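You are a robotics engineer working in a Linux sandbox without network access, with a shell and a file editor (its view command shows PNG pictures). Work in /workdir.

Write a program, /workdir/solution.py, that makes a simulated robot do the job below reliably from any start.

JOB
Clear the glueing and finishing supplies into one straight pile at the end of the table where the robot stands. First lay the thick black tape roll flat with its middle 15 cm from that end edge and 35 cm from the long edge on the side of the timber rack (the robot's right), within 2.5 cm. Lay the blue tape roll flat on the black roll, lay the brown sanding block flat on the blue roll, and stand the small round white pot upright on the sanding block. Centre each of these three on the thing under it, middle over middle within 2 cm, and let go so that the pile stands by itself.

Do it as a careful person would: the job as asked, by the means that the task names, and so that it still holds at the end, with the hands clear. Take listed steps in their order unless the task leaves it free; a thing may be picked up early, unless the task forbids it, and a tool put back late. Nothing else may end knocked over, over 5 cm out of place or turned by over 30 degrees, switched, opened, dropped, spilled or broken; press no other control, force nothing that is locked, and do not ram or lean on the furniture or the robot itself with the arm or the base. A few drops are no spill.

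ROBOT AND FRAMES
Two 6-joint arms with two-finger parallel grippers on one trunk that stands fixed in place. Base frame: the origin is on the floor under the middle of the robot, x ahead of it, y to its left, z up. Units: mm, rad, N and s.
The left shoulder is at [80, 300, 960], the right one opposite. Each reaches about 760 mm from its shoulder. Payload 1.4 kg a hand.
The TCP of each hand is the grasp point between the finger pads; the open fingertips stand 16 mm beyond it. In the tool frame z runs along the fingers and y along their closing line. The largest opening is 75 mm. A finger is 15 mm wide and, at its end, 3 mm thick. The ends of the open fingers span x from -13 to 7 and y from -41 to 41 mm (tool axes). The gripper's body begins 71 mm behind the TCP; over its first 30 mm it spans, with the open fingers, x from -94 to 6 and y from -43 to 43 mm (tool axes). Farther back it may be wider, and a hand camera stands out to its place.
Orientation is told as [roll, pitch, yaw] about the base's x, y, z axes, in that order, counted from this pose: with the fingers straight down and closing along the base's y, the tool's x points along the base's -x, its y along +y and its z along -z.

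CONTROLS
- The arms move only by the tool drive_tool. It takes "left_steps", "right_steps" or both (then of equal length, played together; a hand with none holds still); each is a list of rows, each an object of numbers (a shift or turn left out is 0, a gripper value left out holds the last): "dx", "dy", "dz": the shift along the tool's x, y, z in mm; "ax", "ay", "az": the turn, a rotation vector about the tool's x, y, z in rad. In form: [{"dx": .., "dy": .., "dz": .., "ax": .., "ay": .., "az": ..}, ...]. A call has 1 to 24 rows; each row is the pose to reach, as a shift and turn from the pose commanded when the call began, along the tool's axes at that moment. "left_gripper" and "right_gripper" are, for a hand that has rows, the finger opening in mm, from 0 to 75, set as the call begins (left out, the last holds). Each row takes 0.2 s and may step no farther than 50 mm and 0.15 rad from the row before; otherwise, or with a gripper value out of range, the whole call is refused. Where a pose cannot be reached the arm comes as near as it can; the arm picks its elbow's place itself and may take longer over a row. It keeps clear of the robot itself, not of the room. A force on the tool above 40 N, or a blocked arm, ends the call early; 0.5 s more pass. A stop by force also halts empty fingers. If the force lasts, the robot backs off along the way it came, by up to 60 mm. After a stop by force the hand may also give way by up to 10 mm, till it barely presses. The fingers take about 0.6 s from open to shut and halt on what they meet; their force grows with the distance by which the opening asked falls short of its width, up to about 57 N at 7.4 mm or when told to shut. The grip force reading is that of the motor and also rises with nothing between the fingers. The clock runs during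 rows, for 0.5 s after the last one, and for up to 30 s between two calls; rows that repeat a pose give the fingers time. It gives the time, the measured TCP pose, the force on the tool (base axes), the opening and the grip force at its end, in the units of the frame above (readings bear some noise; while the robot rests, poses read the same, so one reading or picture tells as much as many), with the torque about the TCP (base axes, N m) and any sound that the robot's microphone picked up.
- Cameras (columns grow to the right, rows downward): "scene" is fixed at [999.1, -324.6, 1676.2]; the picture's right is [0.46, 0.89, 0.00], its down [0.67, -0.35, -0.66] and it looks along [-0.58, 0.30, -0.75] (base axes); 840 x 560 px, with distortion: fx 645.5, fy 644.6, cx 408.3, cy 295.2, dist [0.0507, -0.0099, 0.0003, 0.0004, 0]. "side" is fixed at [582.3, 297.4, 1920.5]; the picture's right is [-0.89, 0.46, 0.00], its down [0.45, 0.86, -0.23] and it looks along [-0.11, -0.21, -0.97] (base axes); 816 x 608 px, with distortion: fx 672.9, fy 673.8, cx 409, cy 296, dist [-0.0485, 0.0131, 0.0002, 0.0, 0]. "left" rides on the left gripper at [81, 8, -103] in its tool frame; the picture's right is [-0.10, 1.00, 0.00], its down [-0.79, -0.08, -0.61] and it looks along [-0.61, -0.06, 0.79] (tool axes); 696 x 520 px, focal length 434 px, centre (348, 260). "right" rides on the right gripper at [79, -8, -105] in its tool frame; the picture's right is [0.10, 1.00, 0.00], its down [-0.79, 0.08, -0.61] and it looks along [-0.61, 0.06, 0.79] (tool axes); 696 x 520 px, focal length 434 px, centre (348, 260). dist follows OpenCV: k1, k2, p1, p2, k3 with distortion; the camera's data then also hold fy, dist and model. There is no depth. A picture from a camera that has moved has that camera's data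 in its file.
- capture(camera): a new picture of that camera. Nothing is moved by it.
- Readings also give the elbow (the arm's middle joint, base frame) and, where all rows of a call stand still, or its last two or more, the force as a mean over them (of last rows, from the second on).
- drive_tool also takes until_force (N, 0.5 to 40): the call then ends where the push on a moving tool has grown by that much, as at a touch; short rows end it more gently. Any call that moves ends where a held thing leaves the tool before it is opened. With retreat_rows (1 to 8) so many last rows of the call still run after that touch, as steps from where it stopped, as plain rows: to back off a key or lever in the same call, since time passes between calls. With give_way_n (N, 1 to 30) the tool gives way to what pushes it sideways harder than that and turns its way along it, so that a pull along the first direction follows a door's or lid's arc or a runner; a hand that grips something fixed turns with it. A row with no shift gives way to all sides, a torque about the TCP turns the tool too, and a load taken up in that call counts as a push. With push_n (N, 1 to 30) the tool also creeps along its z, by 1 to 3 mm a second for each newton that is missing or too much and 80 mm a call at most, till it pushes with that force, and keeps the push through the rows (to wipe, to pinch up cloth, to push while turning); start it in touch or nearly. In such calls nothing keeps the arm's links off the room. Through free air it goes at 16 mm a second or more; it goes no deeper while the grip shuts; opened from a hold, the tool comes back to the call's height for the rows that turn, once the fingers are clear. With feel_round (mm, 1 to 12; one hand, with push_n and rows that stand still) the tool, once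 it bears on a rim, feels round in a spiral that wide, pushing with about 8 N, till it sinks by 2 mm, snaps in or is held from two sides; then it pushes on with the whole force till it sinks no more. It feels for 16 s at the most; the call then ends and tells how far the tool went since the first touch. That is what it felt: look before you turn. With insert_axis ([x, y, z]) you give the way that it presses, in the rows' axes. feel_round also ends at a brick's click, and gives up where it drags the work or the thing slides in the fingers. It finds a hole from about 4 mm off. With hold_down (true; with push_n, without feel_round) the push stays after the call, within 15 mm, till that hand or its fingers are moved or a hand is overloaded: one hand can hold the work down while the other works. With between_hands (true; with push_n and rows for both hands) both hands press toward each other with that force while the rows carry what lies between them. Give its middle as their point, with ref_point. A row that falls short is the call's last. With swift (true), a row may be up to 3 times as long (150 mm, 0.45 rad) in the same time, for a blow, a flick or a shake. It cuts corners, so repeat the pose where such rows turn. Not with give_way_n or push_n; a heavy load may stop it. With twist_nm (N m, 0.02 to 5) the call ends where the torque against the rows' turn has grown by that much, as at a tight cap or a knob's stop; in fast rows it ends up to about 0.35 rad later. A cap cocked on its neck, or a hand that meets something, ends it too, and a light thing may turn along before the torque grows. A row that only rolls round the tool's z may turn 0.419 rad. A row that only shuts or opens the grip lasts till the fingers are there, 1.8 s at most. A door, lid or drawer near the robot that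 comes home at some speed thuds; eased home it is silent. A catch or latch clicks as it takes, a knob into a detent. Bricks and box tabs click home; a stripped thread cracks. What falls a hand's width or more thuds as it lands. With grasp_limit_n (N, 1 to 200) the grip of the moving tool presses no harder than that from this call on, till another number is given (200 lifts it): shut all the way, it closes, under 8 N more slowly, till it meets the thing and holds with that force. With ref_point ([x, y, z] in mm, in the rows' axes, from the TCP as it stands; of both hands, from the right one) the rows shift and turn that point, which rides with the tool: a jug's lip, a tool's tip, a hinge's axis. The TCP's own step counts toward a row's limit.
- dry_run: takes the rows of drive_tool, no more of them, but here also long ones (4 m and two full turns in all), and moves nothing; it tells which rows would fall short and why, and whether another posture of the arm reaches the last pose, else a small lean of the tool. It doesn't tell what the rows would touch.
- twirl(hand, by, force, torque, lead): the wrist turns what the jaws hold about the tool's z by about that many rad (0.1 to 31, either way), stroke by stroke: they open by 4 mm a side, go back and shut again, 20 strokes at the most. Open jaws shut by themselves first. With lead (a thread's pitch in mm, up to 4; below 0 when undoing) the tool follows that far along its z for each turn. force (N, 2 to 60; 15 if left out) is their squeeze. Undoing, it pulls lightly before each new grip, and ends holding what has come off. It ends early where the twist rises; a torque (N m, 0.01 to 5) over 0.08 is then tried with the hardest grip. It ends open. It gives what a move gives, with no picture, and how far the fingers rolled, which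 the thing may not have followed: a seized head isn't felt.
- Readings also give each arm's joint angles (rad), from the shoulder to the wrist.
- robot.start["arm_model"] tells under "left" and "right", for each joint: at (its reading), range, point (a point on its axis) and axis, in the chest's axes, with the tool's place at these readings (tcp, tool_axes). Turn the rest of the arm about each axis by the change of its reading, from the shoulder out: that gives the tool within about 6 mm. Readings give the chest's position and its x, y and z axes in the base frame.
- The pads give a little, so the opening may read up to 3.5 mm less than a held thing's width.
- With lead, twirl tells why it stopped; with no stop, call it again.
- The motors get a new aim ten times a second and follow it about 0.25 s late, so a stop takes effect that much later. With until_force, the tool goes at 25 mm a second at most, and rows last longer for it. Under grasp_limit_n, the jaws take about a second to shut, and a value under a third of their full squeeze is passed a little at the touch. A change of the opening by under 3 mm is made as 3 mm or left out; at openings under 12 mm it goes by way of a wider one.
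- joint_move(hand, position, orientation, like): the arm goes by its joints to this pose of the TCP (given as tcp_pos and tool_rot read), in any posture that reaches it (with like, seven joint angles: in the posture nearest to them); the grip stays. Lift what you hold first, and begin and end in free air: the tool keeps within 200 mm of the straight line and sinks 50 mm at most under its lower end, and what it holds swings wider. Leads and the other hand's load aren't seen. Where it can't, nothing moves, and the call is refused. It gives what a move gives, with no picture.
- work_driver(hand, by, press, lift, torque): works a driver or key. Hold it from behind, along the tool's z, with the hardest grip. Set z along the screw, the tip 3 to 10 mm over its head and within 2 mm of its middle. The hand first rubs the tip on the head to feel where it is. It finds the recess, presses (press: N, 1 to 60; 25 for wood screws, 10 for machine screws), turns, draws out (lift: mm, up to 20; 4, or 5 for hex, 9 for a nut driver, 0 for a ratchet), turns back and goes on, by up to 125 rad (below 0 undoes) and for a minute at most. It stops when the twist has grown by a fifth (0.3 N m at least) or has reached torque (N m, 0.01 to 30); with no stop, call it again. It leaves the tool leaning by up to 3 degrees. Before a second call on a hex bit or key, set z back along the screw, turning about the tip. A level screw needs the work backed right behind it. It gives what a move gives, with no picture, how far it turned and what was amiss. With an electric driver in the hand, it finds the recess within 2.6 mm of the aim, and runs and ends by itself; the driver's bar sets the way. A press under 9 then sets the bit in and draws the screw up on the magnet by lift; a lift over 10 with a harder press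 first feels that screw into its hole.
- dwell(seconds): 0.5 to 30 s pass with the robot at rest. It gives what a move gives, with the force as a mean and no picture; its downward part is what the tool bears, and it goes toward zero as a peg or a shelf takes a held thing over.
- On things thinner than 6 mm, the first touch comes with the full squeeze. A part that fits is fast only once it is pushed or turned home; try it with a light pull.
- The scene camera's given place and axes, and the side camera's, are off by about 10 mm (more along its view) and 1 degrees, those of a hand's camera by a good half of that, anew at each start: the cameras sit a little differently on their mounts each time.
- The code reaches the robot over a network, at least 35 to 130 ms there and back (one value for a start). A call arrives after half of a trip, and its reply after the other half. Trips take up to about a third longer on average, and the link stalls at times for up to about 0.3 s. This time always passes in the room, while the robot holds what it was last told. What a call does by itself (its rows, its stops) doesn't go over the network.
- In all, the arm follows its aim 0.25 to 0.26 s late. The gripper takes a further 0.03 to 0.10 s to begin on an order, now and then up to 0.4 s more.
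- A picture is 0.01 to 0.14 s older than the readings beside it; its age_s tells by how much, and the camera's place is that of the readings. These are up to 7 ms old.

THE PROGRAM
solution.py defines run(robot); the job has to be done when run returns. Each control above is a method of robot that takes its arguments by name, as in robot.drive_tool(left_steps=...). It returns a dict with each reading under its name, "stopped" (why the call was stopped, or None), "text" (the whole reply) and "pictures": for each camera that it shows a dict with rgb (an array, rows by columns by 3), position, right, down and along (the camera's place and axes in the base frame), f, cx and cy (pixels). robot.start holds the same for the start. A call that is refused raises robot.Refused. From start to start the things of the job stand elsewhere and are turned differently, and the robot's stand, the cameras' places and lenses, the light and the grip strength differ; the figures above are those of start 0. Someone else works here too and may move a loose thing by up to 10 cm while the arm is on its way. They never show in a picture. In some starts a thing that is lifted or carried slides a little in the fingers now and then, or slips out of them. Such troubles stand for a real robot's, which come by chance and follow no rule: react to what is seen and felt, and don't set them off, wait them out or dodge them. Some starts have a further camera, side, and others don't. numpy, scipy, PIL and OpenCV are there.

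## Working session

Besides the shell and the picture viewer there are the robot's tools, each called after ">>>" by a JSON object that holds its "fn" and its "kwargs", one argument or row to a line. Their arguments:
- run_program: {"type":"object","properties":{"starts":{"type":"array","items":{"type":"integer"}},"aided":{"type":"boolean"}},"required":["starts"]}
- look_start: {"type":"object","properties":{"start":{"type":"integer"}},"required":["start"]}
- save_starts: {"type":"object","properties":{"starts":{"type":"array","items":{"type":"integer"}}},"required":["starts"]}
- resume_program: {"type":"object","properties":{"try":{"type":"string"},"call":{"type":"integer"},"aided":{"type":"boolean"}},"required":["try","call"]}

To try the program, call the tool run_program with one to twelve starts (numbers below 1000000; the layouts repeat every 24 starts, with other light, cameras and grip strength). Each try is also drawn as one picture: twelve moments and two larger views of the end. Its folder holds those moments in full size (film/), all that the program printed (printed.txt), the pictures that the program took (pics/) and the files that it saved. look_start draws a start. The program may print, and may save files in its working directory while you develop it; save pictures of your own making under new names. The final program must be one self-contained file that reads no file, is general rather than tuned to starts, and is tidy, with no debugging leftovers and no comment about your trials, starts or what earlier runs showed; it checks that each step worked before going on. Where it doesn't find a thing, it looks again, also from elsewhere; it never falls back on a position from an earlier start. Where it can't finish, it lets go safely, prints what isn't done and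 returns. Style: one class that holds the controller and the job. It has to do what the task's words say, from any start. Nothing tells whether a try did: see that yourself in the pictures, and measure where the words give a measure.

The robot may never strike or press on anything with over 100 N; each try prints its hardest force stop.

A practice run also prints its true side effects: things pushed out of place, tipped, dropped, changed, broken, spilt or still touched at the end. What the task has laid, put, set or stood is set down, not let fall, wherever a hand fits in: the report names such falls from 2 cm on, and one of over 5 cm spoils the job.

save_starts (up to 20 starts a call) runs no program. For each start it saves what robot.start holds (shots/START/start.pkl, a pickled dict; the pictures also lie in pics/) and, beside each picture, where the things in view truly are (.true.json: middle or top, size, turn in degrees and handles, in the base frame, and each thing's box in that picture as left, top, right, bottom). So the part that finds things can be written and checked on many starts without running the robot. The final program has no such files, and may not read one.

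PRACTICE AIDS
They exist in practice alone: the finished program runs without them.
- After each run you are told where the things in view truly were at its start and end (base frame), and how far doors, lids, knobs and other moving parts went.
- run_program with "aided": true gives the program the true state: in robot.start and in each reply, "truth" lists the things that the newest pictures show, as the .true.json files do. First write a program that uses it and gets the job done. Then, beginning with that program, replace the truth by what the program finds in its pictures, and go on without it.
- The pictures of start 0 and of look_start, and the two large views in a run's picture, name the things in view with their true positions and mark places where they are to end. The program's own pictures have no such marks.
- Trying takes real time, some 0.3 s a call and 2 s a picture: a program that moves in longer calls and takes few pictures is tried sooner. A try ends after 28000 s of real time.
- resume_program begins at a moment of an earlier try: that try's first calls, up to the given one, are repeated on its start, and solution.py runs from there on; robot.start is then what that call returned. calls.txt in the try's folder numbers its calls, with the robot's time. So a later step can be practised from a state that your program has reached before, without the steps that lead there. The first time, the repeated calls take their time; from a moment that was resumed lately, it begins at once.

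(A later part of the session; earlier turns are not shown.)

```bash
cd /workdir && cat dev/p4_job.py
```

```text
# ---------------------------------------------------------------- the job

class PileJob:
    """Looks at the table, moves the first thing that is not in its place, and repeats until the pile stands."""

    def __init__(self, robot):
        self.robot, self.readings = robot, dict(robot.start)
        self.things, self.table, self.drill, self.wood = {}, None, None, {}
        self.fixed = {name: camera_pose(picture) for name, picture in robot.start["pictures"].items()
                      if name not in HANDS}
        chest = np.array(robot.start["chest position"])
        self.hands = {name: Record(name=name, arm=arm_dimensions(robot.start["arm_model"][name], chest), mount=None,
                                   lean=np.eye(3), shift=np.zeros(3), at_rest=None, load=None) for name in HANDS}

    # ------------------------------------------------------------ arms

    def pose(self, hand):
        """Where the tool truly is: its reading, corrected by what its camera saw last."""
        read = Rotation.from_euler("xyz", self.readings[hand.name + "_tool_rot"]).as_matrix() @ TOOL_DOWN
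        return pose_of(self.readings[hand.name + "_tcp_pos"] + hand.shift, hand.lean @ read)

    def gap(self, hand):
        return self.readings[hand.name + "_finger_gap"]

    def is_at(self, hand, pose, distance):
        now = self.pose(hand)
        return length(pose.position - now.position) + 150 * angle_between(pose.axes, now.axes) < distance

    def drive(self, hand, rows, gap=None, **options):
        """Sends rows of shifts and turns; tells whether they ran to their end."""
        options[hand.name + "_steps"] = [dict(zip(("dx", "dy", "dz", "ax", "ay", "az"), map(float, row)))
                                         for row in rows]
        if gap is not None:
            options[hand.name + "_gripper"] = float(gap)
        self.readings.update(self.robot.drive_tool(**options))
        return not self.readings["stopped"]

    def follow(self, hand, way, speed, **options):
        """Moves the tool through one or more poses, easing in and out, as far as one call goes."""
        now = self.pose(hand)
        rows = np.c_[(way.position.reshape(-1, 3) - now.position) @ hand.lean.T @ now.axes,
                     turn_vector(now.axes.T @ way.axes.reshape(-1, 3, 3))]
        rows = np.vstack([np.zeros(6), rows])
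        steps = np.diff(rows, axis=0)
        time = np.r_[0, np.cumsum(np.maximum(length(steps[:, :3]) / speed, length(steps[:, 3:]) / 0.42))]
        total = min(time[-1], 4.2)
        share = np.linspace(0, 1, int(total / 0.2) + 3)[1:]
        marks = total * (share - 0.07 * np.sin(2 * np.pi * share))
        return self.drive(hand, np.transpose([np.interp(marks, time, column) for column in rows.T]), **options)

    def set_fingers(self, hand, gap):
        self.drive(hand, np.zeros((6, 6)), gap)

    def rise(self, hand, height):
        """Draws the tool up and back along the way in, first straight up to take out the joints' friction."""
        now = self.pose(hand)
        goal = raised(now, height)
        self.follow(hand, pose_of(np.array([now.position, goal.position]) + SLACK * UP, [now.axes, goal.axes]), 40)
        if self.pose(hand).position[2] < goal.position[2] - 6:
            self.follow(hand, goal, 40)

    def head_for(self, hand, goal, gap=None):
        """One call's worth of the way round everything to a pose; tells whether nothing stopped it."""
        points, load = hand_points(max(self.gap(hand), gap or 0)), hand.load
        if load:
            points = np.vstack([points, load.position + filled(vertices(load.name, 16)) @ load.axes.T])
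        way = route(hand, self.pose(hand), goal, points, self.obstacles(*self.loads()))
        return self.follow(hand, way, 45 if load else 130, gap=gap)

    def travel(self, hand, goal, gap=None):
        """Takes an empty hand to a pose; tells whether it got there."""
        for _ in range(4):
            if self.is_at(hand, goal, 20) or not self.head_for(hand, goal, gap):
                break
        return self.is_at(hand, goal, 40)

    def rest_pose(self, hand, outlook=0.0):
        """Drawn back and high, with the camera on the table; `outlook` turns it further towards the middle."""
        inward = -np.sign(hand.arm.base[1]) * (12 * DEG + outlook)
        return pose_of(hand.arm.base * [1, 1, 0] + 270 * level(inward / 2) + (TABLE_TOP + 190) * UP,
                       tool_axes(inward, 24 * DEG))

    def draw_back(self, outlook=0.0):
        for hand in self.hands.values():
            hand.lean, hand.shift = hand.at_rest or (hand.lean, hand.shift)
            if not any(self.travel(hand, self.rest_pose(hand, outlook)) for _ in range(2)):
                raise RuntimeError(f"the {hand.name} arm is blocked")

    # ------------------------------------------------------------ seeing

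    def calibrate(self, hand, picture):
        """Finds where the hand's camera truly sits, from the fingers in its picture; returns its given place."""
        tool, camera = self.pose(hand), camera_pose(picture)
        given = pose_of((camera.position - tool.position) @ tool.axes, tool.axes.T @ camera.axes)
        view = view_of(picture, given)
        if calibrate_on_fingers(view, self.gap(hand)):
            hand.mount = pose_of(view.position, view.axes)
        return given

    def capture(self, camera):
        picture = self.robot.capture(camera=camera)["pictures"][camera]
        own = self.hands.get(camera)
        view = view_of(picture, carried_by(self.pose(own), own.mount) if own else self.fixed[camera])
        view.camera, view.hand = camera, own
        for hand in self.hands.values():
            tool, gap = self.pose(hand), self.gap(hand)
            _, centres, radii = posture(hand.arm, tool.position[None], tool.axes[None])
            parts = [tool.position + part @ tool.axes.T for part in finger_parts(gap) + [palm_part(gap)]]
            mask_out(view, parts, centres[0], radii * (hand is not own))
        if self.wood.get(camera) is None:
            self.wood[camera] = table_tone(view)
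        if self.wood[camera] is None:
            raise RuntimeError(f"the {camera} camera does not show the table")
        view.like = likeness(view, self.wood[camera])
        return view

    def loads(self):
        return {hand.load.name: hand for hand in self.hands.values() if hand.load}

    def obstacles(self, *besides):
        return [thing for name, thing in self.things.items() if name not in besides] + [self.drill] * bool(self.drill)

    def is_covered(self, name):
        return any(rests_on(other, self.things[name]) for other in self.things.values()
                   if other.name not in self.loads())

    def sightings_near(self, view, name):
        """The match of a thing about where it was last seen, or None. A load may have turned in the fingers."""
        known, others = self.things[name], self.obstacles(name)
        if name not in self.loads():
            return track(view, known, 14, 3 * DEG, others) or not self.is_covered(name) and locate(
                view, name, grid(known.position, 36, 6, (-10, 0, 10)), 3 * DEG, others)
        tool = self.pose(self.loads()[name])
        for angle in np.array([0, 15, -15, 30, -30, 50, -50]) * DEG:
            turned = pose_of(tool.position, tool.axes @ turn([0, angle, 0]))
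            result = track(view, carried_by(turned, seen_from(tool, known)), 14, 10 * DEG, others)
            if result:
                return result
        return None

    def sightings_anywhere(self, views, name):
        """Searches the table and the tops of the others for a thing, and keeps the matches that agree."""
        others = self.obstacles(name)
        places = [grid((630, 0, TABLE_TOP), (230, 520), 8)]
        places += [grid(top_of(other), 48, 8) for other in others if other.name != DRILL and self.table]
        found = [locate(view, name, np.vstack(places), 3 * DEG if view.hand or self.table else DEG, others)
                 for view in views]
        found = [result for result in found if result]
        groups = [[b for b in found if length(a.thing.position - b.thing.position) < 60] for a in found]
        found = max(groups, key=lambda group: sum(result.merit for result in group), default=[])
        if found:
            best = max(found, key=lambda result: result.merit + (not result.view.hand))
            self.things[name] = Record(**vars(best.thing))
        return found

    def settle(self, thing):
        """Puts a thing that was seen to lie about flat onto the table or the thing under it; tells if it did."""
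        heights = [TABLE_TOP] + [top_of(other)[2] for other in self.obstacles(thing.name, *self.loads())
                                 if other.name != DRILL and self.table and gap_between(thing, other) < 0]
        height = min(heights, key=lambda z: abs(z - thing.position[2]))
        flat = not self.table or abs(height - thing.position[2]) < 11 and tilt_of(thing) < 7 * DEG
        if flat:
            thing.position, thing.axes = np.array([*middle(thing)[:2], height]), turn(heading_of(thing.axes) * UP)
        return flat

    def observe(self, cameras, names):
        """Takes pictures and fits the hands and the named things to all of them; what has gone is forgotten."""
        views = [self.capture(camera) for camera in cameras]
        for name, hand in self.loads().items():
            self.things[name] = carried_by(self.pose(hand), hand.load)
        matches, seen = [], []
        for name in sorted(names, key=ORDER.index, reverse=True):
            known = name in self.things
            found = [result for result in (self.sightings_near(view, name) for view in views if known) if result]
            if not found and name not in self.loads():
                found = self.sightings_anywhere(views, name)
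                if not found and known and max(match(view, self.things[name], 3, self.obstacles()).seen
                                               for view in views) > 0.33:
                    del self.things[name]
            matches += [pinned(result, self.things[name]) for result in found]
            seen[:0] = [self.things[name]] if found else []
        cameras = self.loose_cameras(views)
        adrift = [thing for thing in seen if not self.is_covered(thing.name)]
        if adrift and self.table:
            matches = self.bundle(views, matches, cameras, seen, adrift)
        adrift = [thing for thing in seen if thing.name in self.loads() or not self.settle(thing)]
        if seen:
            self.bundle(views, matches, cameras, seen, adrift)
            self.adopt(views)
        return views

    def loose_cameras(self, views):
        """The cameras as unknowns: the hands' always, the fixed ones until the room is known."""
        return [loose(view, 5, 2.5 * DEG, self.pose(view.hand).position) if view.hand else loose(view, 7, 0.5 * DEG)
                for view in views if view.hand or not self.table]

    def bundle(self, views, matches, cameras, things, adrift):
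        """Fits cameras and things together. Things slide on their level, unless adrift; the rest are landmarks."""
        unknowns = list(cameras)
        for thing in things:
            free, sided = any(thing is other for other in adrift), thing.name in (BLOCK, TABLE)
            unknowns.append(loose(thing, 15 * np.array([1, 1, free]), 8 * DEG * np.array([free, free, sided]),
                                  thing.position if thing.name == TABLE else middle(thing)))
        for tolerance in (60, 15, 4):
            adjust(matches, unknowns, tolerance, 2)
        landmarks = self.obstacles(DRILL, *self.loads(), *(thing.name for thing in things))
        landmarks = [thing for thing in landmarks + [self.table] * bool(self.table) if thing.name != DRILL]
        for span in (8, 5, 3):
            matches = [match(view, thing, span, self.obstacles()) for view in views
                       for thing in things + landmarks * bool(view.hand)]
            matches = [pairs for pairs in matches if len(pairs.points) >= 10]
            adjust(matches, unknowns, 0.7 * span, 2)
        return matches

    def adopt(self, views):
        """Keeps the fitted camera poses: the fixed ones as they are, a hand's as a correction to its readings."""
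        for view in views:
            hand = view.hand
            if not hand:
                self.fixed[view.camera] = pose_of(view.position, view.axes)
                continue
            before, axes = self.pose(hand), view.axes @ hand.mount.axes.T
            hand.lean = axes @ before.axes.T @ hand.lean
            hand.shift = hand.shift + view.position - axes @ hand.mount.position - before.position
            if hand.load:
                hand.load = seen_from(self.pose(hand), self.things[hand.load.name])

    def sees(self, hand, *names):
        self.observe([hand.name, *self.fixed], names)
        return all(name in self.things for name in names)

    def still_holds(self, hand):
        """Tells by the fingers' gap whether the load is still there."""
        low, high = SHAPES[hand.load.name].held
        if not low <= self.gap(hand) <= high:
            print(f"The {hand.load.name} slipped out of the fingers.")
            del self.things[hand.load.name]
            hand.load = None
        return bool(hand.load)

    def survey(self):
        """Draws both hands back and finds everything, looking again from elsewhere for what is missing."""
        for outlook in (0, 22 * DEG, -15 * DEG):
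            self.draw_back(outlook)
            views = self.observe([*self.fixed, *HANDS], ORDER)
            if not self.table and self.things:
                self.find_room(views)
            if self.table and len(self.things) == len(ORDER):
                return
        missing = [name for name in ORDER if name not in self.things] + ["table's corner"] * (not self.table)
        raise RuntimeError("not found: " + ", ".join(missing))

    def find_room(self, views):
        """Finds the table's corner and the drill, and with them fixes the cameras' places."""
        table = locate_table(views)
        if table:
            self.bundle(views, [], self.loose_cameras(views), [*self.things.values(), table], ())
            self.adopt(views)
            self.table, self.drill = table, locate_drill(views)
            for hand in self.hands.values():
                hand.at_rest = hand.lean, hand.shift

    # ------------------------------------------------------------ deciding

    def place_of(self, name):
        """Where a thing belongs, as things stand."""
        if name == BLACK:
            return body(name, self.table.position + self.table.axes @ (FROM_END_EDGE, FROM_LONG_EDGE, 0))
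        return body(name, top_of(self.things[ORDER[ORDER.index(name) - 1]]))

    def undone(self, tolerance=IN_PLACE):
        """The things from the first one on that is not in its place."""
        for count, name in enumerate(ORDER):
            if not self.table or name not in self.things or name in self.loads():
                return ORDER[count:]
            off = self.things[name].position - self.place_of(name).position
            if length(off[:2]) > tolerance or abs(off[2]) > 5 or tilt_of(self.things[name]) > 5 * DEG:
                return ORDER[count:]
        return ()

    def plan(self, thing, target, obstacles, keep=None):
        """The cheapest way to move a thing to a target: hand, hold and heading. The hand `keep` stays as it is."""
        holds, moves = holds_for(thing.name), []
        headings = wrap(heading_of(thing.axes) + np.array([0, np.pi])) if thing.name == BLOCK else HEADINGS
        for hand in [keep] if keep else self.hands.values():
            poses, now = tool_poses(holds, thing, headings), self.pose(hand)
            ends = effort(hand, tool_poses(holds, target, HEADINGS), target, obstacles)
            cost = effort(hand, poses, thing, obstacles) + (holds.cost + ends.min(1))[:, None]
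            change = length(poses.position - now.position + 40 * UP) / 120 + angle_between(poses.axes, now.axes) / 0.7
            hold, heading = np.unravel_index((cost + bool(keep) * change).argmin(), cost.shape)
            moves.append(Record(name=thing.name, target=target, hand=hand, cost=cost[hold, heading],
                                heading=headings[heading], hold=chosen(holds, [hold])))
        return min(moves, key=lambda move: move.cost)

    def free_spots(self, name):
        """Places on the table where a thing is clear of the edges, of the others and of the pile's place."""
        spots = grid((160, 350, 0), (90, 400), 45)
        spots = self.table.position + spots[spots[:, :2].min(1) >= 70] @ self.table.axes.T
        taken = self.obstacles(name) + [self.place_of(BLACK)]
        room = np.min([distance_to(other, spots + 12 * UP) for other in taken], 0)
        return [body(name, spot) for spot in spots[room > SHAPES[name].radius + 22]]

    def shift_aside(self, name, then, bound=np.inf):
        """The best move of a thing to a free spot, counting the move of `then` to its place that is to follow."""
        best, thing = Record(cost=bound, hand=None), self.things[name]
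        for spot in self.free_spots(name):
            move = self.plan(thing, spot, self.obstacles())
            move.cost += 1 + length(spot.position - thing.position) / 400
            if then and move.cost < best.cost:
                spot.axes = turn(np.arctan2(*(spot.position - move.hand.arm.base)[1::-1]) * UP)
                move.cost += self.plan(spot if then == name else self.things[then], self.place_of(then),
                                       self.obstacles(name) + [spot]).cost
            if move.cost < best.cost:
                best = move
        return best

    def next_move(self, name):
        """The move that brings a thing to its place, or one that prepares for it."""
        thing, target = self.things[name], self.place_of(name)
        later = [self.things[other] for other in ORDER[ORDER.index(name) + 1:]]
        in_the_way = [other for other in later if rests_on(other, thing)
                      or gap_between(other, target) < 8 and top_of(other)[2] > target.position[2] + 2]
        if in_the_way:
            in_the_way += [other for other in later if any(rests_on(other, below) for below in in_the_way)]
            return self.shift_aside(max(in_the_way, key=lambda other: other.position[2]).name, None)
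        best = self.plan(thing, target, self.obstacles())
        for other in [thing] + later:
            if best.cost > EASY and (other is thing or
                                     self.plan(thing, target, self.obstacles(other.name)).cost + 1.5 < best.cost):
                move = self.shift_aside(other.name, name, best.cost)
                best = move if move.hand else best
        return best

    # ------------------------------------------------------------ handling

    def grip_pose(self, move, height=0.0):
        """The tool's pose for a move's hold on the thing as last seen, or a height above it on the way in."""
        thing = self.things[move.name]
        heading = move.heading + (wrap(heading_of(thing.axes) - move.heading, np.pi) if move.name == BLOCK else 0)
        return raised(chosen(tool_poses(move.hold, thing, np.array([heading])), (0, 0)), height)

    def hover(self, move):
        """Brings the open hand over a thing, planning anew if it has been moved; returns the move or None."""
        hand, name, shape = move.hand, move.name, SHAPES[move.name]
        for _ in range(4):
            if not (self.travel(hand, self.grip_pose(move, shape.depth + HOVER), shape.opening)
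                    and self.sees(hand, name)):
                break
            cost, move = move.cost, self.plan(self.things[name], move.target, self.obstacles(), hand)
            if move.cost > min(cost + EASY, TOO_HARD):
                break
            if self.is_at(hand, self.grip_pose(move, shape.depth + HOVER), 35):
                return move
        return None

    def reach_in(self, move):
        """Lowers the open fingers to their hold in two steps, each checked by sight; tells if they are there."""
        hand, name, shape = move.hand, move.name, SHAPES[move.name]
        for height, tolerance, touch in ((shape.depth + 7, 3.0, {}), (0, 4.5, {"until_force": 18})):
            for _ in range(4):
                aim = self.grip_pose(move, height)
                self.follow(hand, aim, 40, gap=shape.opening, **touch)
                if not self.sees(hand, name) or length(self.grip_pose(move, height).position - aim.position) > 15:
                    return False
                off = self.grip_pose(move, height).position - self.pose(hand).position
                if abs(off @ aim.axes[:, 1]) < tolerance and length(off) < 1.6 * tolerance:
                    break
            if length(off) > 8:
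                return False
        return True

    def pick(self, move):
        """Shuts the fingers on the thing between them and lifts it a little; tells if it is in the hand."""
        hand = move.hand
        self.set_fingers(hand, 0)
        hand.load = seen_from(self.pose(hand), self.things[move.name])
        if self.still_holds(hand):
            self.rise(hand, HOVER)
        return bool(hand.load)

    def put_pose(self, hand, target):
        """The cheapest tool pose that holds the load about level on a target, and its cost."""
        load, now = hand.load, self.pose(hand)
        tilts = np.array([0, -2, 2, 4]) * DEG
        axes = turn(-tilts[:, None] * [0, 1, 0]) @ turn(-heading_of(load.axes.T) * UP) @ load.axes.T
        lifts = SHAPES[load.name].radius * abs(np.sin(tilts))[:, None] * UP
        poses = tool_poses(pose_of(lifts - axes @ load.position, axes), target, HEADINGS)
        cost = effort(hand, poses, target, self.obstacles()) + 0.5 * (tilts[:, None] / (3 * DEG)) ** 2
        change = angle_between(poses.axes, now.axes) / (15 * DEG) * (length(poses.position - now.position).min() < 60)
        best = np.unravel_index((cost + change).argmin(), cost.shape)
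        return chosen(poses, best), cost[best]

    def put(self, hand, target, below=()):
        """Carries the load to a target, or onto the things `below`, and sets it down; tells if it stands there."""
        name, pressed = hand.load.name, False
        for attempt in range(24):
            if not self.still_holds(hand) or not self.sees(hand, name, *below):
                break
            if below:
                if self.undone(1.6 * IN_PLACE)[0] != name:
                    break
                target = self.place_of(name)
            aim, cost = self.put_pose(hand, target)
            off = length((self.things[name].position - target.position)[:2])
            room, allowed = lowest(self.things[name]) - target.position[2], 3 + attempt / 4
            if off < allowed + 3 and room < (5 if pressed else 1.5):
                return True
            pressed = False
            if cost > TOO_HARD:
                break
            if off < allowed and room < 14:
                pressed = not self.follow(hand, pose_of(aim.position - 4 * UP, aim.axes), 20, until_force=12)
            elif room < 3 and off < 30:
                self.rise(hand, 10)
            elif self.is_at(hand, raised(aim, HOVER), 35):
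                self.follow(hand, pose_of(aim.position + 8 * UP, aim.axes), 35)
            else:
                self.head_for(hand, raised(aim, HOVER))
        return False

    def put_aside(self, hand):
        """Sets the load down on the nearest free spot that suits."""
        here = self.things[hand.load.name].position
        spots = self.free_spots(hand.load.name)
        spots.sort(key=lambda spot: self.put_pose(hand, spot)[1] + length(spot.position - here) / 150)
        for spot in spots[:2]:
            if not hand.load or self.put(hand, spot):
                return
        if hand.load:
            now = self.pose(hand)
            self.follow(hand, pose_of(now.position - (now.position[2] - TABLE_TOP) * UP, now.axes), 35, until_force=12)

    def let_go(self, hand, name):
        """Opens the fingers and draws them out of the thing."""
        self.set_fingers(hand, SHAPES[name].opening)
        if hand.load:
            hand.load = None
            self.settle(self.things[name])
        self.rise(hand, SHAPES[name].depth + HOVER)

    def carry_out(self, move):
        """Tries one move, and leaves the hand empty and clear. The next survey tells what came of it."""
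        hand, name = move.hand, move.name
        to_place = name in self.undone()[:1] and length(move.target.position - self.place_of(name).position) < 1
        move = self.hover(move)
        if not move:
            return
        if self.reach_in(move) and self.pick(move):
            if not self.put(hand, move.target, ORDER[:ORDER.index(name)] * to_place) and hand.load:
                self.put_aside(hand)
        self.let_go(hand, name)

    # ------------------------------------------------------------ the whole

    def prepare(self):
        """Lifts the hands over the table and finds where their cameras sit."""
        for hand in self.hands.values():
            given = self.calibrate(hand, self.robot.start["pictures"][hand.name])
            now, rest = self.pose(hand), self.rest_pose(hand)
            above = [min(now.position[0], rest.position[0]), now.position[1], TABLE_TOP + 110]
            self.follow(hand, pose_of([above, rest.position], [now.axes, rest.axes]), 130, gap=75)
            if not hand.mount:
                self.calibrate(hand, self.robot.capture(camera=hand.name)["pictures"][hand.name])
            hand.mount = hand.mount or given

    def build(self):
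        self.prepare()
        for _ in range(MOST_MOVES):
            self.survey()
            if not self.undone():
                return
            move = self.next_move(self.undone()[0])
            if move.cost > TOO_HARD:
                raise RuntimeError(f"no safe way to move the {self.undone()[0]}")
            self.carry_out(move)
        self.survey()

    def give_up(self):
        """Sets down whatever is held and draws the hands back."""
        for name, hand in self.loads().items():
            self.put_aside(hand)
            self.let_go(hand, name)
        self.draw_back()

    def work(self):
        for stage in (self.build, self.give_up):
            try:
                stage()
                break
            except (RuntimeError, self.robot.Refused) as trouble:
                print(f"Cannot go on: {trouble}.")
        left = self.undone()
        print("Not done: placing the " + ", the ".join(left) + "." if left else "The pile stands.")


def run(robot):
    PileJob(robot).work()
```

```bash
cd /workdir && cat dev/lib.py dev/t5.py dev/rp.py; cat runs/005_start23/printed.txt | head -40; echo ------; cat runs/005_start2/printed.txt | cut -c1-220
```

```text
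import pickle,sys,json,glob,os,time
for _f in sorted(glob.glob('/workdir/dev/p[0-4]_*.py')): exec(compile(open(_f).read(),_f,'exec'))
NAMES={BLACK:'duct tape',BLUE:'masking tape',BLOCK:'sanding block',POT:'glue pot'}
STARTS=sorted(int(p.split('/')[-2]) for p in glob.glob('/workdir/shots/*/start.pkl'))
def load(s):
    d=pickle.load(open(f'/workdir/shots/{s}/start.pkl','rb')); th={}
    for f in glob.glob(f'/workdir/shots/{s}/pics/*.true.json'):
        for t in json.load(open(f))['things']: th[t['name']]=t
    return d,truth_bodies(th)
def truth_bodies(th):
    T={n:body(n,[*th[m]['centre'][:2],th[m]['foot_top_z'][0]],th[m]['yaw']*DEG*(n==BLOCK)) for n,m in NAMES.items() if m in th}
    if 'number 5 battery pack' in th: b=th['number 5 battery pack']; T[DRILL]=body(DRILL,[*b['centre'][:2],900],b['yaw']*DEG)
    if 'near table end' in th: e=th['near table end']['top']; T[TABLE]=body(TABLE,[e[0]-140,e[1]-450,900])
    return T
def toolpose(d,h): return pose_of(d[h+'_tcp_pos'],Rotation.from_euler('xyz',d[h+'_tool_rot']).as_matrix()@TOOL_DOWN)
def campose(p): return pose_of(p['position'],np.array([p['right'],p['down'],p['along']]).T)
def fixedview(d,c):
    p=d['pictures'][c]; v=view_of(p,campose(p))
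    for h in HANDS:
        t=toolpose(d,h); arm=arm_dimensions(d['arm_model'][h],np.array(d['chest position']))
        _,B,r=posture(arm,t.position[None],t.axes[None])
        mask_out(v,[t.position+q@t.axes.T for q in finger_parts(75)+[palm_part(75)]],B[0],r)
    v.like=likeness(v,table_tone(v)); return v
def draw(v,ms,k=1):
    im=np.clip(v.rgb*(0.6+0.4*v.free[...,None]),0,255).astype(np.uint8)
    im=cv2.resize(im,None,fx=k,fy=k,interpolation=cv2.INTER_CUBIC)
    for m in ms:
        if m is None: continue
        for p in m.edges: cv2.circle(im,tuple(((p+.5)*k).astype(int).tolist()),1,(0,255,0),-1)
        pts=outline(v,m.thing)[0]
        for p in project(v,m.thing.position+pts@m.thing.axes.T)[0]: cv2.circle(im,tuple(((p+.5)*k).astype(int).tolist()),1,(255,0,0),-1)
    return im[:,:,::-1].copy()
from lib import *
np.set_printoptions(precision=0,suppress=True)
def job_for(s):
    d,T=load(s); j=PileJob(Record(start=d)); j.table=T[TABLE]; j.drill=T[DRILL]; j.things={n:T[n] for n in ORDER}; return j
def show(m): return '%s %s c%.1f p%.0f h%.0f %s'%(m.name.split()[0],m.hand.name[0],m.cost,np.arcsin(m.hold.axes[0,0,2])/DEG,m.heading/DEG,m.target.position[:2])
if __name__=='__main__':
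  for s in range(24):
    if s==7: continue
    j=job_for(s); line='%2d'%s; t=time.time()
    for k in range(9):
        n=next((n for n in ORDER if not j.is_in_place(n)),None)
        if not n: break
        m=j.next_move(n); line+=' | '+show(m); j.things[m.name]=m.target
    print(line,'%.0fs'%(time.time()-t),flush=True)
from lib import *
import copy
np.set_printoptions(precision=1,suppress=True,linewidth=200)
SHORT={BLACK:'black',BLUE:'blue',BLOCK:'block',POT:'pot'}
class Fake:
    def __init__(s,run,shots): s.run=run; s.shots={}; [s.shots.setdefault(c,(n,p)) for n,c,p in shots]
    def capture(s,camera):
        n,p=s.shots[camera]; f=files(s.run)[n]; assert camera in f[-12:]
        return {'pictures':{camera:dict(p,rgb=cv2.imread(f)[:,:,::-1])}}
import functools
@functools.lru_cache(None)
def files(run):
    calls=[int(l.split()[0]) for l in open(run+'/calls.txt') if 'capture' in l]
    fs=sorted((f for f in glob.glob(run+'/pics/*.png') if int(os.path.basename(f).split('_')[0])>0),key=lambda f:int(os.path.basename(f).split('_')[0]))
    return dict(zip(calls,fs))
def rundir(r): return glob.glob(f'/workdir/runs/{int(r):03d}_*')[0]
def dumps(r): return pickle.load(open(rundir(r)+'/dump.pkl','rb'))['dumps']
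def job_at(r,D,noside=False):
    j=PileJob.__new__(PileJob); vars(j).update(copy.deepcopy(D['state'])); j.robot=Fake(rundir(r),D['shots'])
    for h in j.hands.values(): vars(h).setdefault('at_rest',None)
    if noside: j.fixed.pop('side',None)
    return j,[c for c in D['cameras'] if not(noside and c=='side')]
def report(j,views,D):
    out=' '.join('%s lean%s shift%s'%(v.camera[0],turn_vector(v.hand.lean)/DEG,v.hand.shift) for v in views if v.hand)
    for n in D['names']:
        if n not in j.things: out+='\n    %s LOST'%SHORT[n]; continue
        th=j.things[n]; tr=D['truth'].get(NAMES[n])
        out+='\n    %s %s tilt %s'%(SHORT[n],middle(th),th.axes[:2,2]/DEG)
        if tr: out+=' ERR%s true tilt %s'%(middle(th)-tr['centre'],tr['tilt'])
        out+=' '+' '.join('%s %.2f/%.2f'%(v.camera[:2],m.support,m.seen) for v in views for m in [match(v,th,3,j.obstacles())])
    return out
def picture(j,views,names,size=(620,464)):
    ims=[]
    for v in views:
        ms=[match(v,j.things[n],4,j.obstacles()) for n in names if n in j.things]
        if j.table: ms.append(match(v,j.table,4,j.obstacles()))
        if v.hand: im=cv2.resize(draw(v,ms,1),size,interpolation=cv2.INTER_AREA)[::-1,::-1]
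        elif len(views)>3 or not ms or ms[0].thing.name==TABLE: im=cv2.resize(draw(v,ms,1),size,interpolation=cv2.INTER_AREA)
        else:
            p=project(v,middle(ms[0].thing))[0]*3; im=cv2.getRectSubPix(draw(v,ms,3),size,tuple(p.astype(float)))
        ims.append(im)
    return ims
if __name__=='__main__':
    r=sys.argv[1]; DD=dumps(r); rows=[]; noside='-n' in sys.argv
    for k in [a for a in sys.argv[2:] if a!='-n']:
        D=DD[int(k)]; j,cams=job_at(r,D,noside); views=j.observe(cams,D['names'])
        print('obs',k,report(j,views,D)); rows+=picture(j,views,D['names'])
    cols=3 if len(rows)%3==0 else 2
    while len(rows)%cols: rows.append(0*rows[0])
    cv2.imwrite('/tmp/a.png',np.vstack([np.hstack(rows[i:i+cols]) for i in range(0,len(rows),cols)]))
  #1 right n=13 d=218 {'right_gripper': 75.0} -> [ 326.8 -273.6 1086.5] F[3.7 0.3 1.9] gap 75.0 0N t=3  
  #2 left n=12 d=207 {'left_gripper': 75.0} -> [ 326.8  273.7 1084.3] F[-0.2  0.6 -1.6] gap 75.0 0N t=6  
 obs0 #6 r lean[ 1.1 -1.7  0.1] shift[-4.3 -1.7  5.2] l lean[-2.4 -1.9  2.1] shift[-3.7 -3.3  4.3] cpu 3.8
     black [560.5   2.6 924. ] tilt 0.0 ERR[-1.5 -1.4 -0. ] truetilt 0 sc 0.99/1.00 si 0.90/1.00 ri 1.00/0.54 le 0.91/0.68
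     blue [711.5 264.8 912.5] tilt 0.0 ERR[-1.5 -2.2  0.5] truetilt 0 sc 1.00/0.87 si 1.00/1.00 ri 1.00/0.72 le 1.00/0.88
     block [504.8 220.1 915. ] tilt 0.0 ERR[-1.2 -1.9 -0. ] truetilt 0 sc 1.00/1.00 si 0.84/1.00 ri 1.00/0.23 le 0.99/1.00
     pot [ 562.4 -183.9  922.5] tilt 0.0 ERR[-1.6 -1.9 -0.5] truetilt 0 sc 1.00/1.00 si 1.00/1.00 ri 0.97/1.00 le 0.97/0.57
 table (array([ 447.3, -260.7,  900. ]), np.float64(-0.1)) [ 450. -260.  900.] drill (array([588. , 442.6, 900. ]), 78) [589.0, 446.0, 925.0] 
MOVE for black : black right -> [598.  89. 900.] cost 25.8 hold [[ 0.  46.  35.1]] pitch 56 heading 88 cpu 1.9
Cannot go on: no safe way to move the black tape roll.
Not done: placing the black tape roll, the blue tape roll, the sanding block, the white pot.
------
  #1 right n=12 d=209 {'right_gripper': 75.0} -> [ 327.1 -272.4 1087. ] F[-0.6 -0.3 -2.8] gap 74.9 0N t=3  
  #2 left n=12 d=208 {'left_gripper': 75.0} -> [ 327.7  272.8 1086.4] F[2.7 2.2 2.1] gap 74.9 0N t=6  
 obs0 #6 r lean[1.8 2.1 0.6] shift[-0.8 -2.1 -2.7] l lean[-0.7  3.3  1.6] shift[ 0.3  0.9 -3.9] cpu 3.7
     black [ 668.  -170.1  924. ] tilt 0.0 ERR[ 3.  -0.1 -0. ] truetilt 0 sc 0.88/1.00 si 0.91/1.00 ri 1.00/0.87 le 1.00/0.60
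     blue [642.6 189.9 912.5] tilt 0.0 ERR[ 1.6 -0.1  0.5] truetilt 0 sc 1.00/1.00 si 1.00/1.00 ri 1.00/0.64 le 1.00/1.00
     block [474.8 221.4 915. ] tilt 0.0 ERR[ 1.8 -0.6 -0. ] truetilt 0 sc 1.00/1.00 si 0.66/0.91 ri 1.00/0.12 le 0.96/1.00
     pot [ 517.4 -198.6  922.5] tilt 0.0 ERR[ 3.4 -0.6 -0.5] truetilt 0 sc 1.00/1.00 si 1.00/1.00 ri 0.97/1.00 le 1.00/0.10
 table (array([ 402.2, -359.9,  900. ]), np.float64(0.0)) [ 400. -360.  900.] drill (array([543., 345., 900.]), 80) [539.0, 346.0, 925.0] 
MOVE for black : black right -> [551.9  -9.8 900. ] cost 0.4 hold [[  0.  -46.   35.8]] pitch 52 heading 32 cpu 0.1
  #7 right n=16 d=361 {'right_gripper': 56.0} -> [ 672.2 -215.7 1003.3] F[3.4 1.1 2. ] gap 56.2 0N t=15  
  #8 right n=2 d=17 {'right_gripper': 56.0} -> [ 669.1 -220.4  973.8] F[-2.9  0.3 -0.3] gap 56.2 0N t=16  
 obs1 #11 r lean[0.6 2.4 0.9] shift[-3.4 -4.1 -5.9] cpu 0.5
     black [ 667.  -170.8  924. ] tilt 0.0 ERR[ 2.  -0.8 -0. ] truetilt 0 ri 0.73/0.72 sc 0.88/0.91 si 0.90/0.75
HOVER cost 0.4 pitch 52 heading 32
  #12 right n=3 d=11 {'right_gripper': 56.0} -> [ 679.1 -217.3  984.6] F[-15.6  -1.1  -4.3] gap 56.2 0N t=18  
 obs2 #15 r lean[1.  2.5 0. ] shift[ 0.7 -5.  -6.6] cpu 0.6
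     black [ 667.  -170.8  924. ] tilt 0.0 ERR[ 2.  -0.8 -0. ] truetilt 0 ri 0.91/0.59 sc 0.86/0.91 si 0.90/0.75
  #16 right n=3 d=10 {'right_gripper': 56.0} -> [ 675.2 -216.3  964.8] F[4.  0.  0.2] gap 56.2 0N t=20  
 obs3 #19 r lean[0.8 2.4 0.9] shift[-2.4 -6.  -6.9] cpu 0.6
     black [ 667.  -170.8  924. ] tilt 0.0 ERR[ 2.  -0.8 -0. ] truetilt 0 ri 0.76/0.69 sc 0.83/0.88 si 0.88/0.73
  #20 right n=3 d=12 {'right_gripper': 56.0} -> [ 679.9 -213.1  985.1] F[10.3  0.   2.3] gap 56.2 0N t=22  
 obs4 #23 r lean[1.  2.7 0.2] shift[ 0.6 -6.4 -7.8] cpu 0.5
     black [ 667.  -170.8  924. ] tilt 0.0 ERR[ 2.  -0.8 -0. ] truetilt 0 ri 0.87/0.59 sc 0.84/0.89 si 0.90/0.74
  #24 right n=3 d=9 {'right_gripper': 56.0} -> [ 674.9 -213.5  965.9] F[8.6 0.5 1.6] gap 56.2 0N t=24  
 obs5 #27 r lean[0.8 2.5 0.6] shift[-1.6 -6.7 -6.9] cpu 0.7
     black [ 667.  -170.8  924. ] tilt 0.0 ERR[ 2.  -0.8 -0. ] truetilt 0 ri 0.89/0.66 sc 0.86/0.88 si 0.89/0.72
REACH False
  #28 right n=6 d=0 {'right_gripper': 56.0} -> [ 674.9 -213.4  966. ] F[ 7.9  0.2 -0.1] gap 56.2 0N t=27  
  #29 right n=10 d=64 {} -> [ 651.5 -224.5 1023.9] F[ 3.8  0.2 -0.4] gap 56.2 0N t=30  
  #30 right n=14 d=333 {} -> [ 329.9 -272.2 1099.3] F[ 0.  -0.9  0.2] gap 56.2 0N t=33  
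 obs6 #34 r lean[1.8 1.9 0.7] shift[-1.4 -1.6 -5.1] l lean[-0.7  3.2  1.6] shift[-0.6 -0.1 -4.4] cpu 1.6
     black [ 667.  -170.8  924. ] tilt 0.0 ERR[ 2.  -0.8 -0. ] truetilt 0 sc 0.85/1.00 si 0.91/1.00 ri 1.00/0.88 le 1.00/0.60
     blue [642.6 188.8 912.5] tilt 0.0 ERR[ 1.6 -1.2  0.5] truetilt 0 sc 1.00/1.00 si 0.99/1.00 ri 1.00/1.00 le 1.00/1.00
     block [474.3 220.7 915. ] tilt 0.0 ERR[ 1.3 -1.3 -0. ] truetilt 0 sc 1.00/1.00 si 0.66/0.91 ri 1.00/0.10 le 0.96/1.00
     pot [ 516.  -199.1  922.5] tilt 0.0 ERR[ 2.  -1.1 -0.5] truetilt 0 sc 1.00/1.00 si 1.00/1.00 ri 0.97/0.97 le 0.90/0.15
MOVE for black : black right -> [551.9  -9.8 900. ] cost 0.4 hold [[  0.  -46.   35.8]] pitch 52 heading 32 cpu 0.1
  #35 right n=15 d=362 {'right_gripper': 56.0} -> [ 669.8 -221.9  992.3] F[-10.7  -0.1  -2.9] gap 56.2 0N t=39  
 obs7 #38 r lean[0.4 2.5 0.8] shift[-2.3 -3.7 -4.7] cpu 0.5
     black [ 667.  -170.8  924. ] tilt 0.0 ERR[ 2.  -0.8 -0. ] truetilt 0 ri 0.73/0.71 sc 0.86/0.92 si 0.90/0.78
HOVER cost 0.4 pitch 52 heading 32
  #39 right n=4 d=20 {'right_gripper': 56.0} -> [ 676.8 -218.4  977.5] F[3.7 1.  2.9] gap 56.2 0N t=41  
 obs8 #42 r lean[0.3 2.5 1.2] shift[-4.3 -6.  -4.8] cpu 0.5
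     black [ 667.  -170.8  924. ] tilt 0.0 ERR[ 2.  -0.8 -0. ] truetilt 0 ri 0.66/0.72 sc 0.87/0.90 si 0.89/0.75
  #43 right n=2 d=6 {'right_gripper': 56.0} -> [ 677.3 -215.   970.6] F[-8.8  0.7 -1.3] gap 56.2 0N t=43  
 obs9 #46 r lean[1.  2.1 0.9] shift[-2.6 -7.6 -5.8] cpu 0.5
     black [ 667.  -170.8  924. ] tilt 0.0 ERR[ 2.  -0.8 -0. ] truetilt 0 ri 0.90/0.53 sc 0.86/0.89 si 0.89/0.73
  #47 right n=2 d=6 {'right_gripper': 56.0} -> [ 680.2 -212.1  977.1] F[-8.2 -0.1 -2.4] gap 56.2 0N t=45  
 obs10 #50 r lean[1.4 2.2 0.7] shift[-1.6 -8.8 -6.7] cpu 0.5
     black [ 667.  -170.7  924. ] tilt 0.0 ERR[ 2.  -0.7 -0. ] truetilt 0 ri 0.85/0.42 sc 0.84/0.89 si 0.89/0.73
  #51 right n=6 d=39 {'until_force': 18, 'right_gripper': 56.0} -> [ 690.2 -200.9  944.5] F[-4.6 -1.8  0. ] gap 56.2 0N t=48  
 obs11 #54 r lean[1.  2.3 0.4] shift[-0.4 -7.3 -6.3] cpu 0.6
     black [ 667.  -170.8  924. ] tilt 0.0 ERR[ 2.  -0.8 -0. ] truetilt 0 ri 1.00/0.54 sc 0.89/0.75 si 0.90/0.62
REACH True
  #55 right n=6 d=0 {'right_gripper': 0.0} -> [ 690.9 -201.   943.1] F[-8.2 -0.4  0.1] gap 23.0 55N t=51  
  #56 right n=6 d=34 {} -> [ 682.3 -204.8  946.2] F[7.6 0.7 0.1] gap 23.0 55N t=52  
  #57 right n=4 d=17 {} -> [ 676.9 -209.4  955.3] F[14.5  1.4  0.5] gap 23.0 56N t=54  
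PICK True
Traceback (most recent call last):
  File "solution.py", line 1262, in run
    job.work()
    ~~~~~~~~^^
  File "solution.py", line 1179, in work
    stage()
    ~~~~~^^
  File "solution.py", line 1166, in build
    self.carry_out(move)
    ~~~~~~~~~~~~~~^^^^^^
  File "solution.py", line 1140, in carry_out
    if not self.put(hand, move.target, ORDER[:ORDER.index(name)] * to_place) and hand.load:
                                       ~~~~~~~~~~~~~~~~~~~~~~~~~~^~~~~~~~~~
TypeError: can't multiply sequence by non-int of type 'numpy.bool'
```

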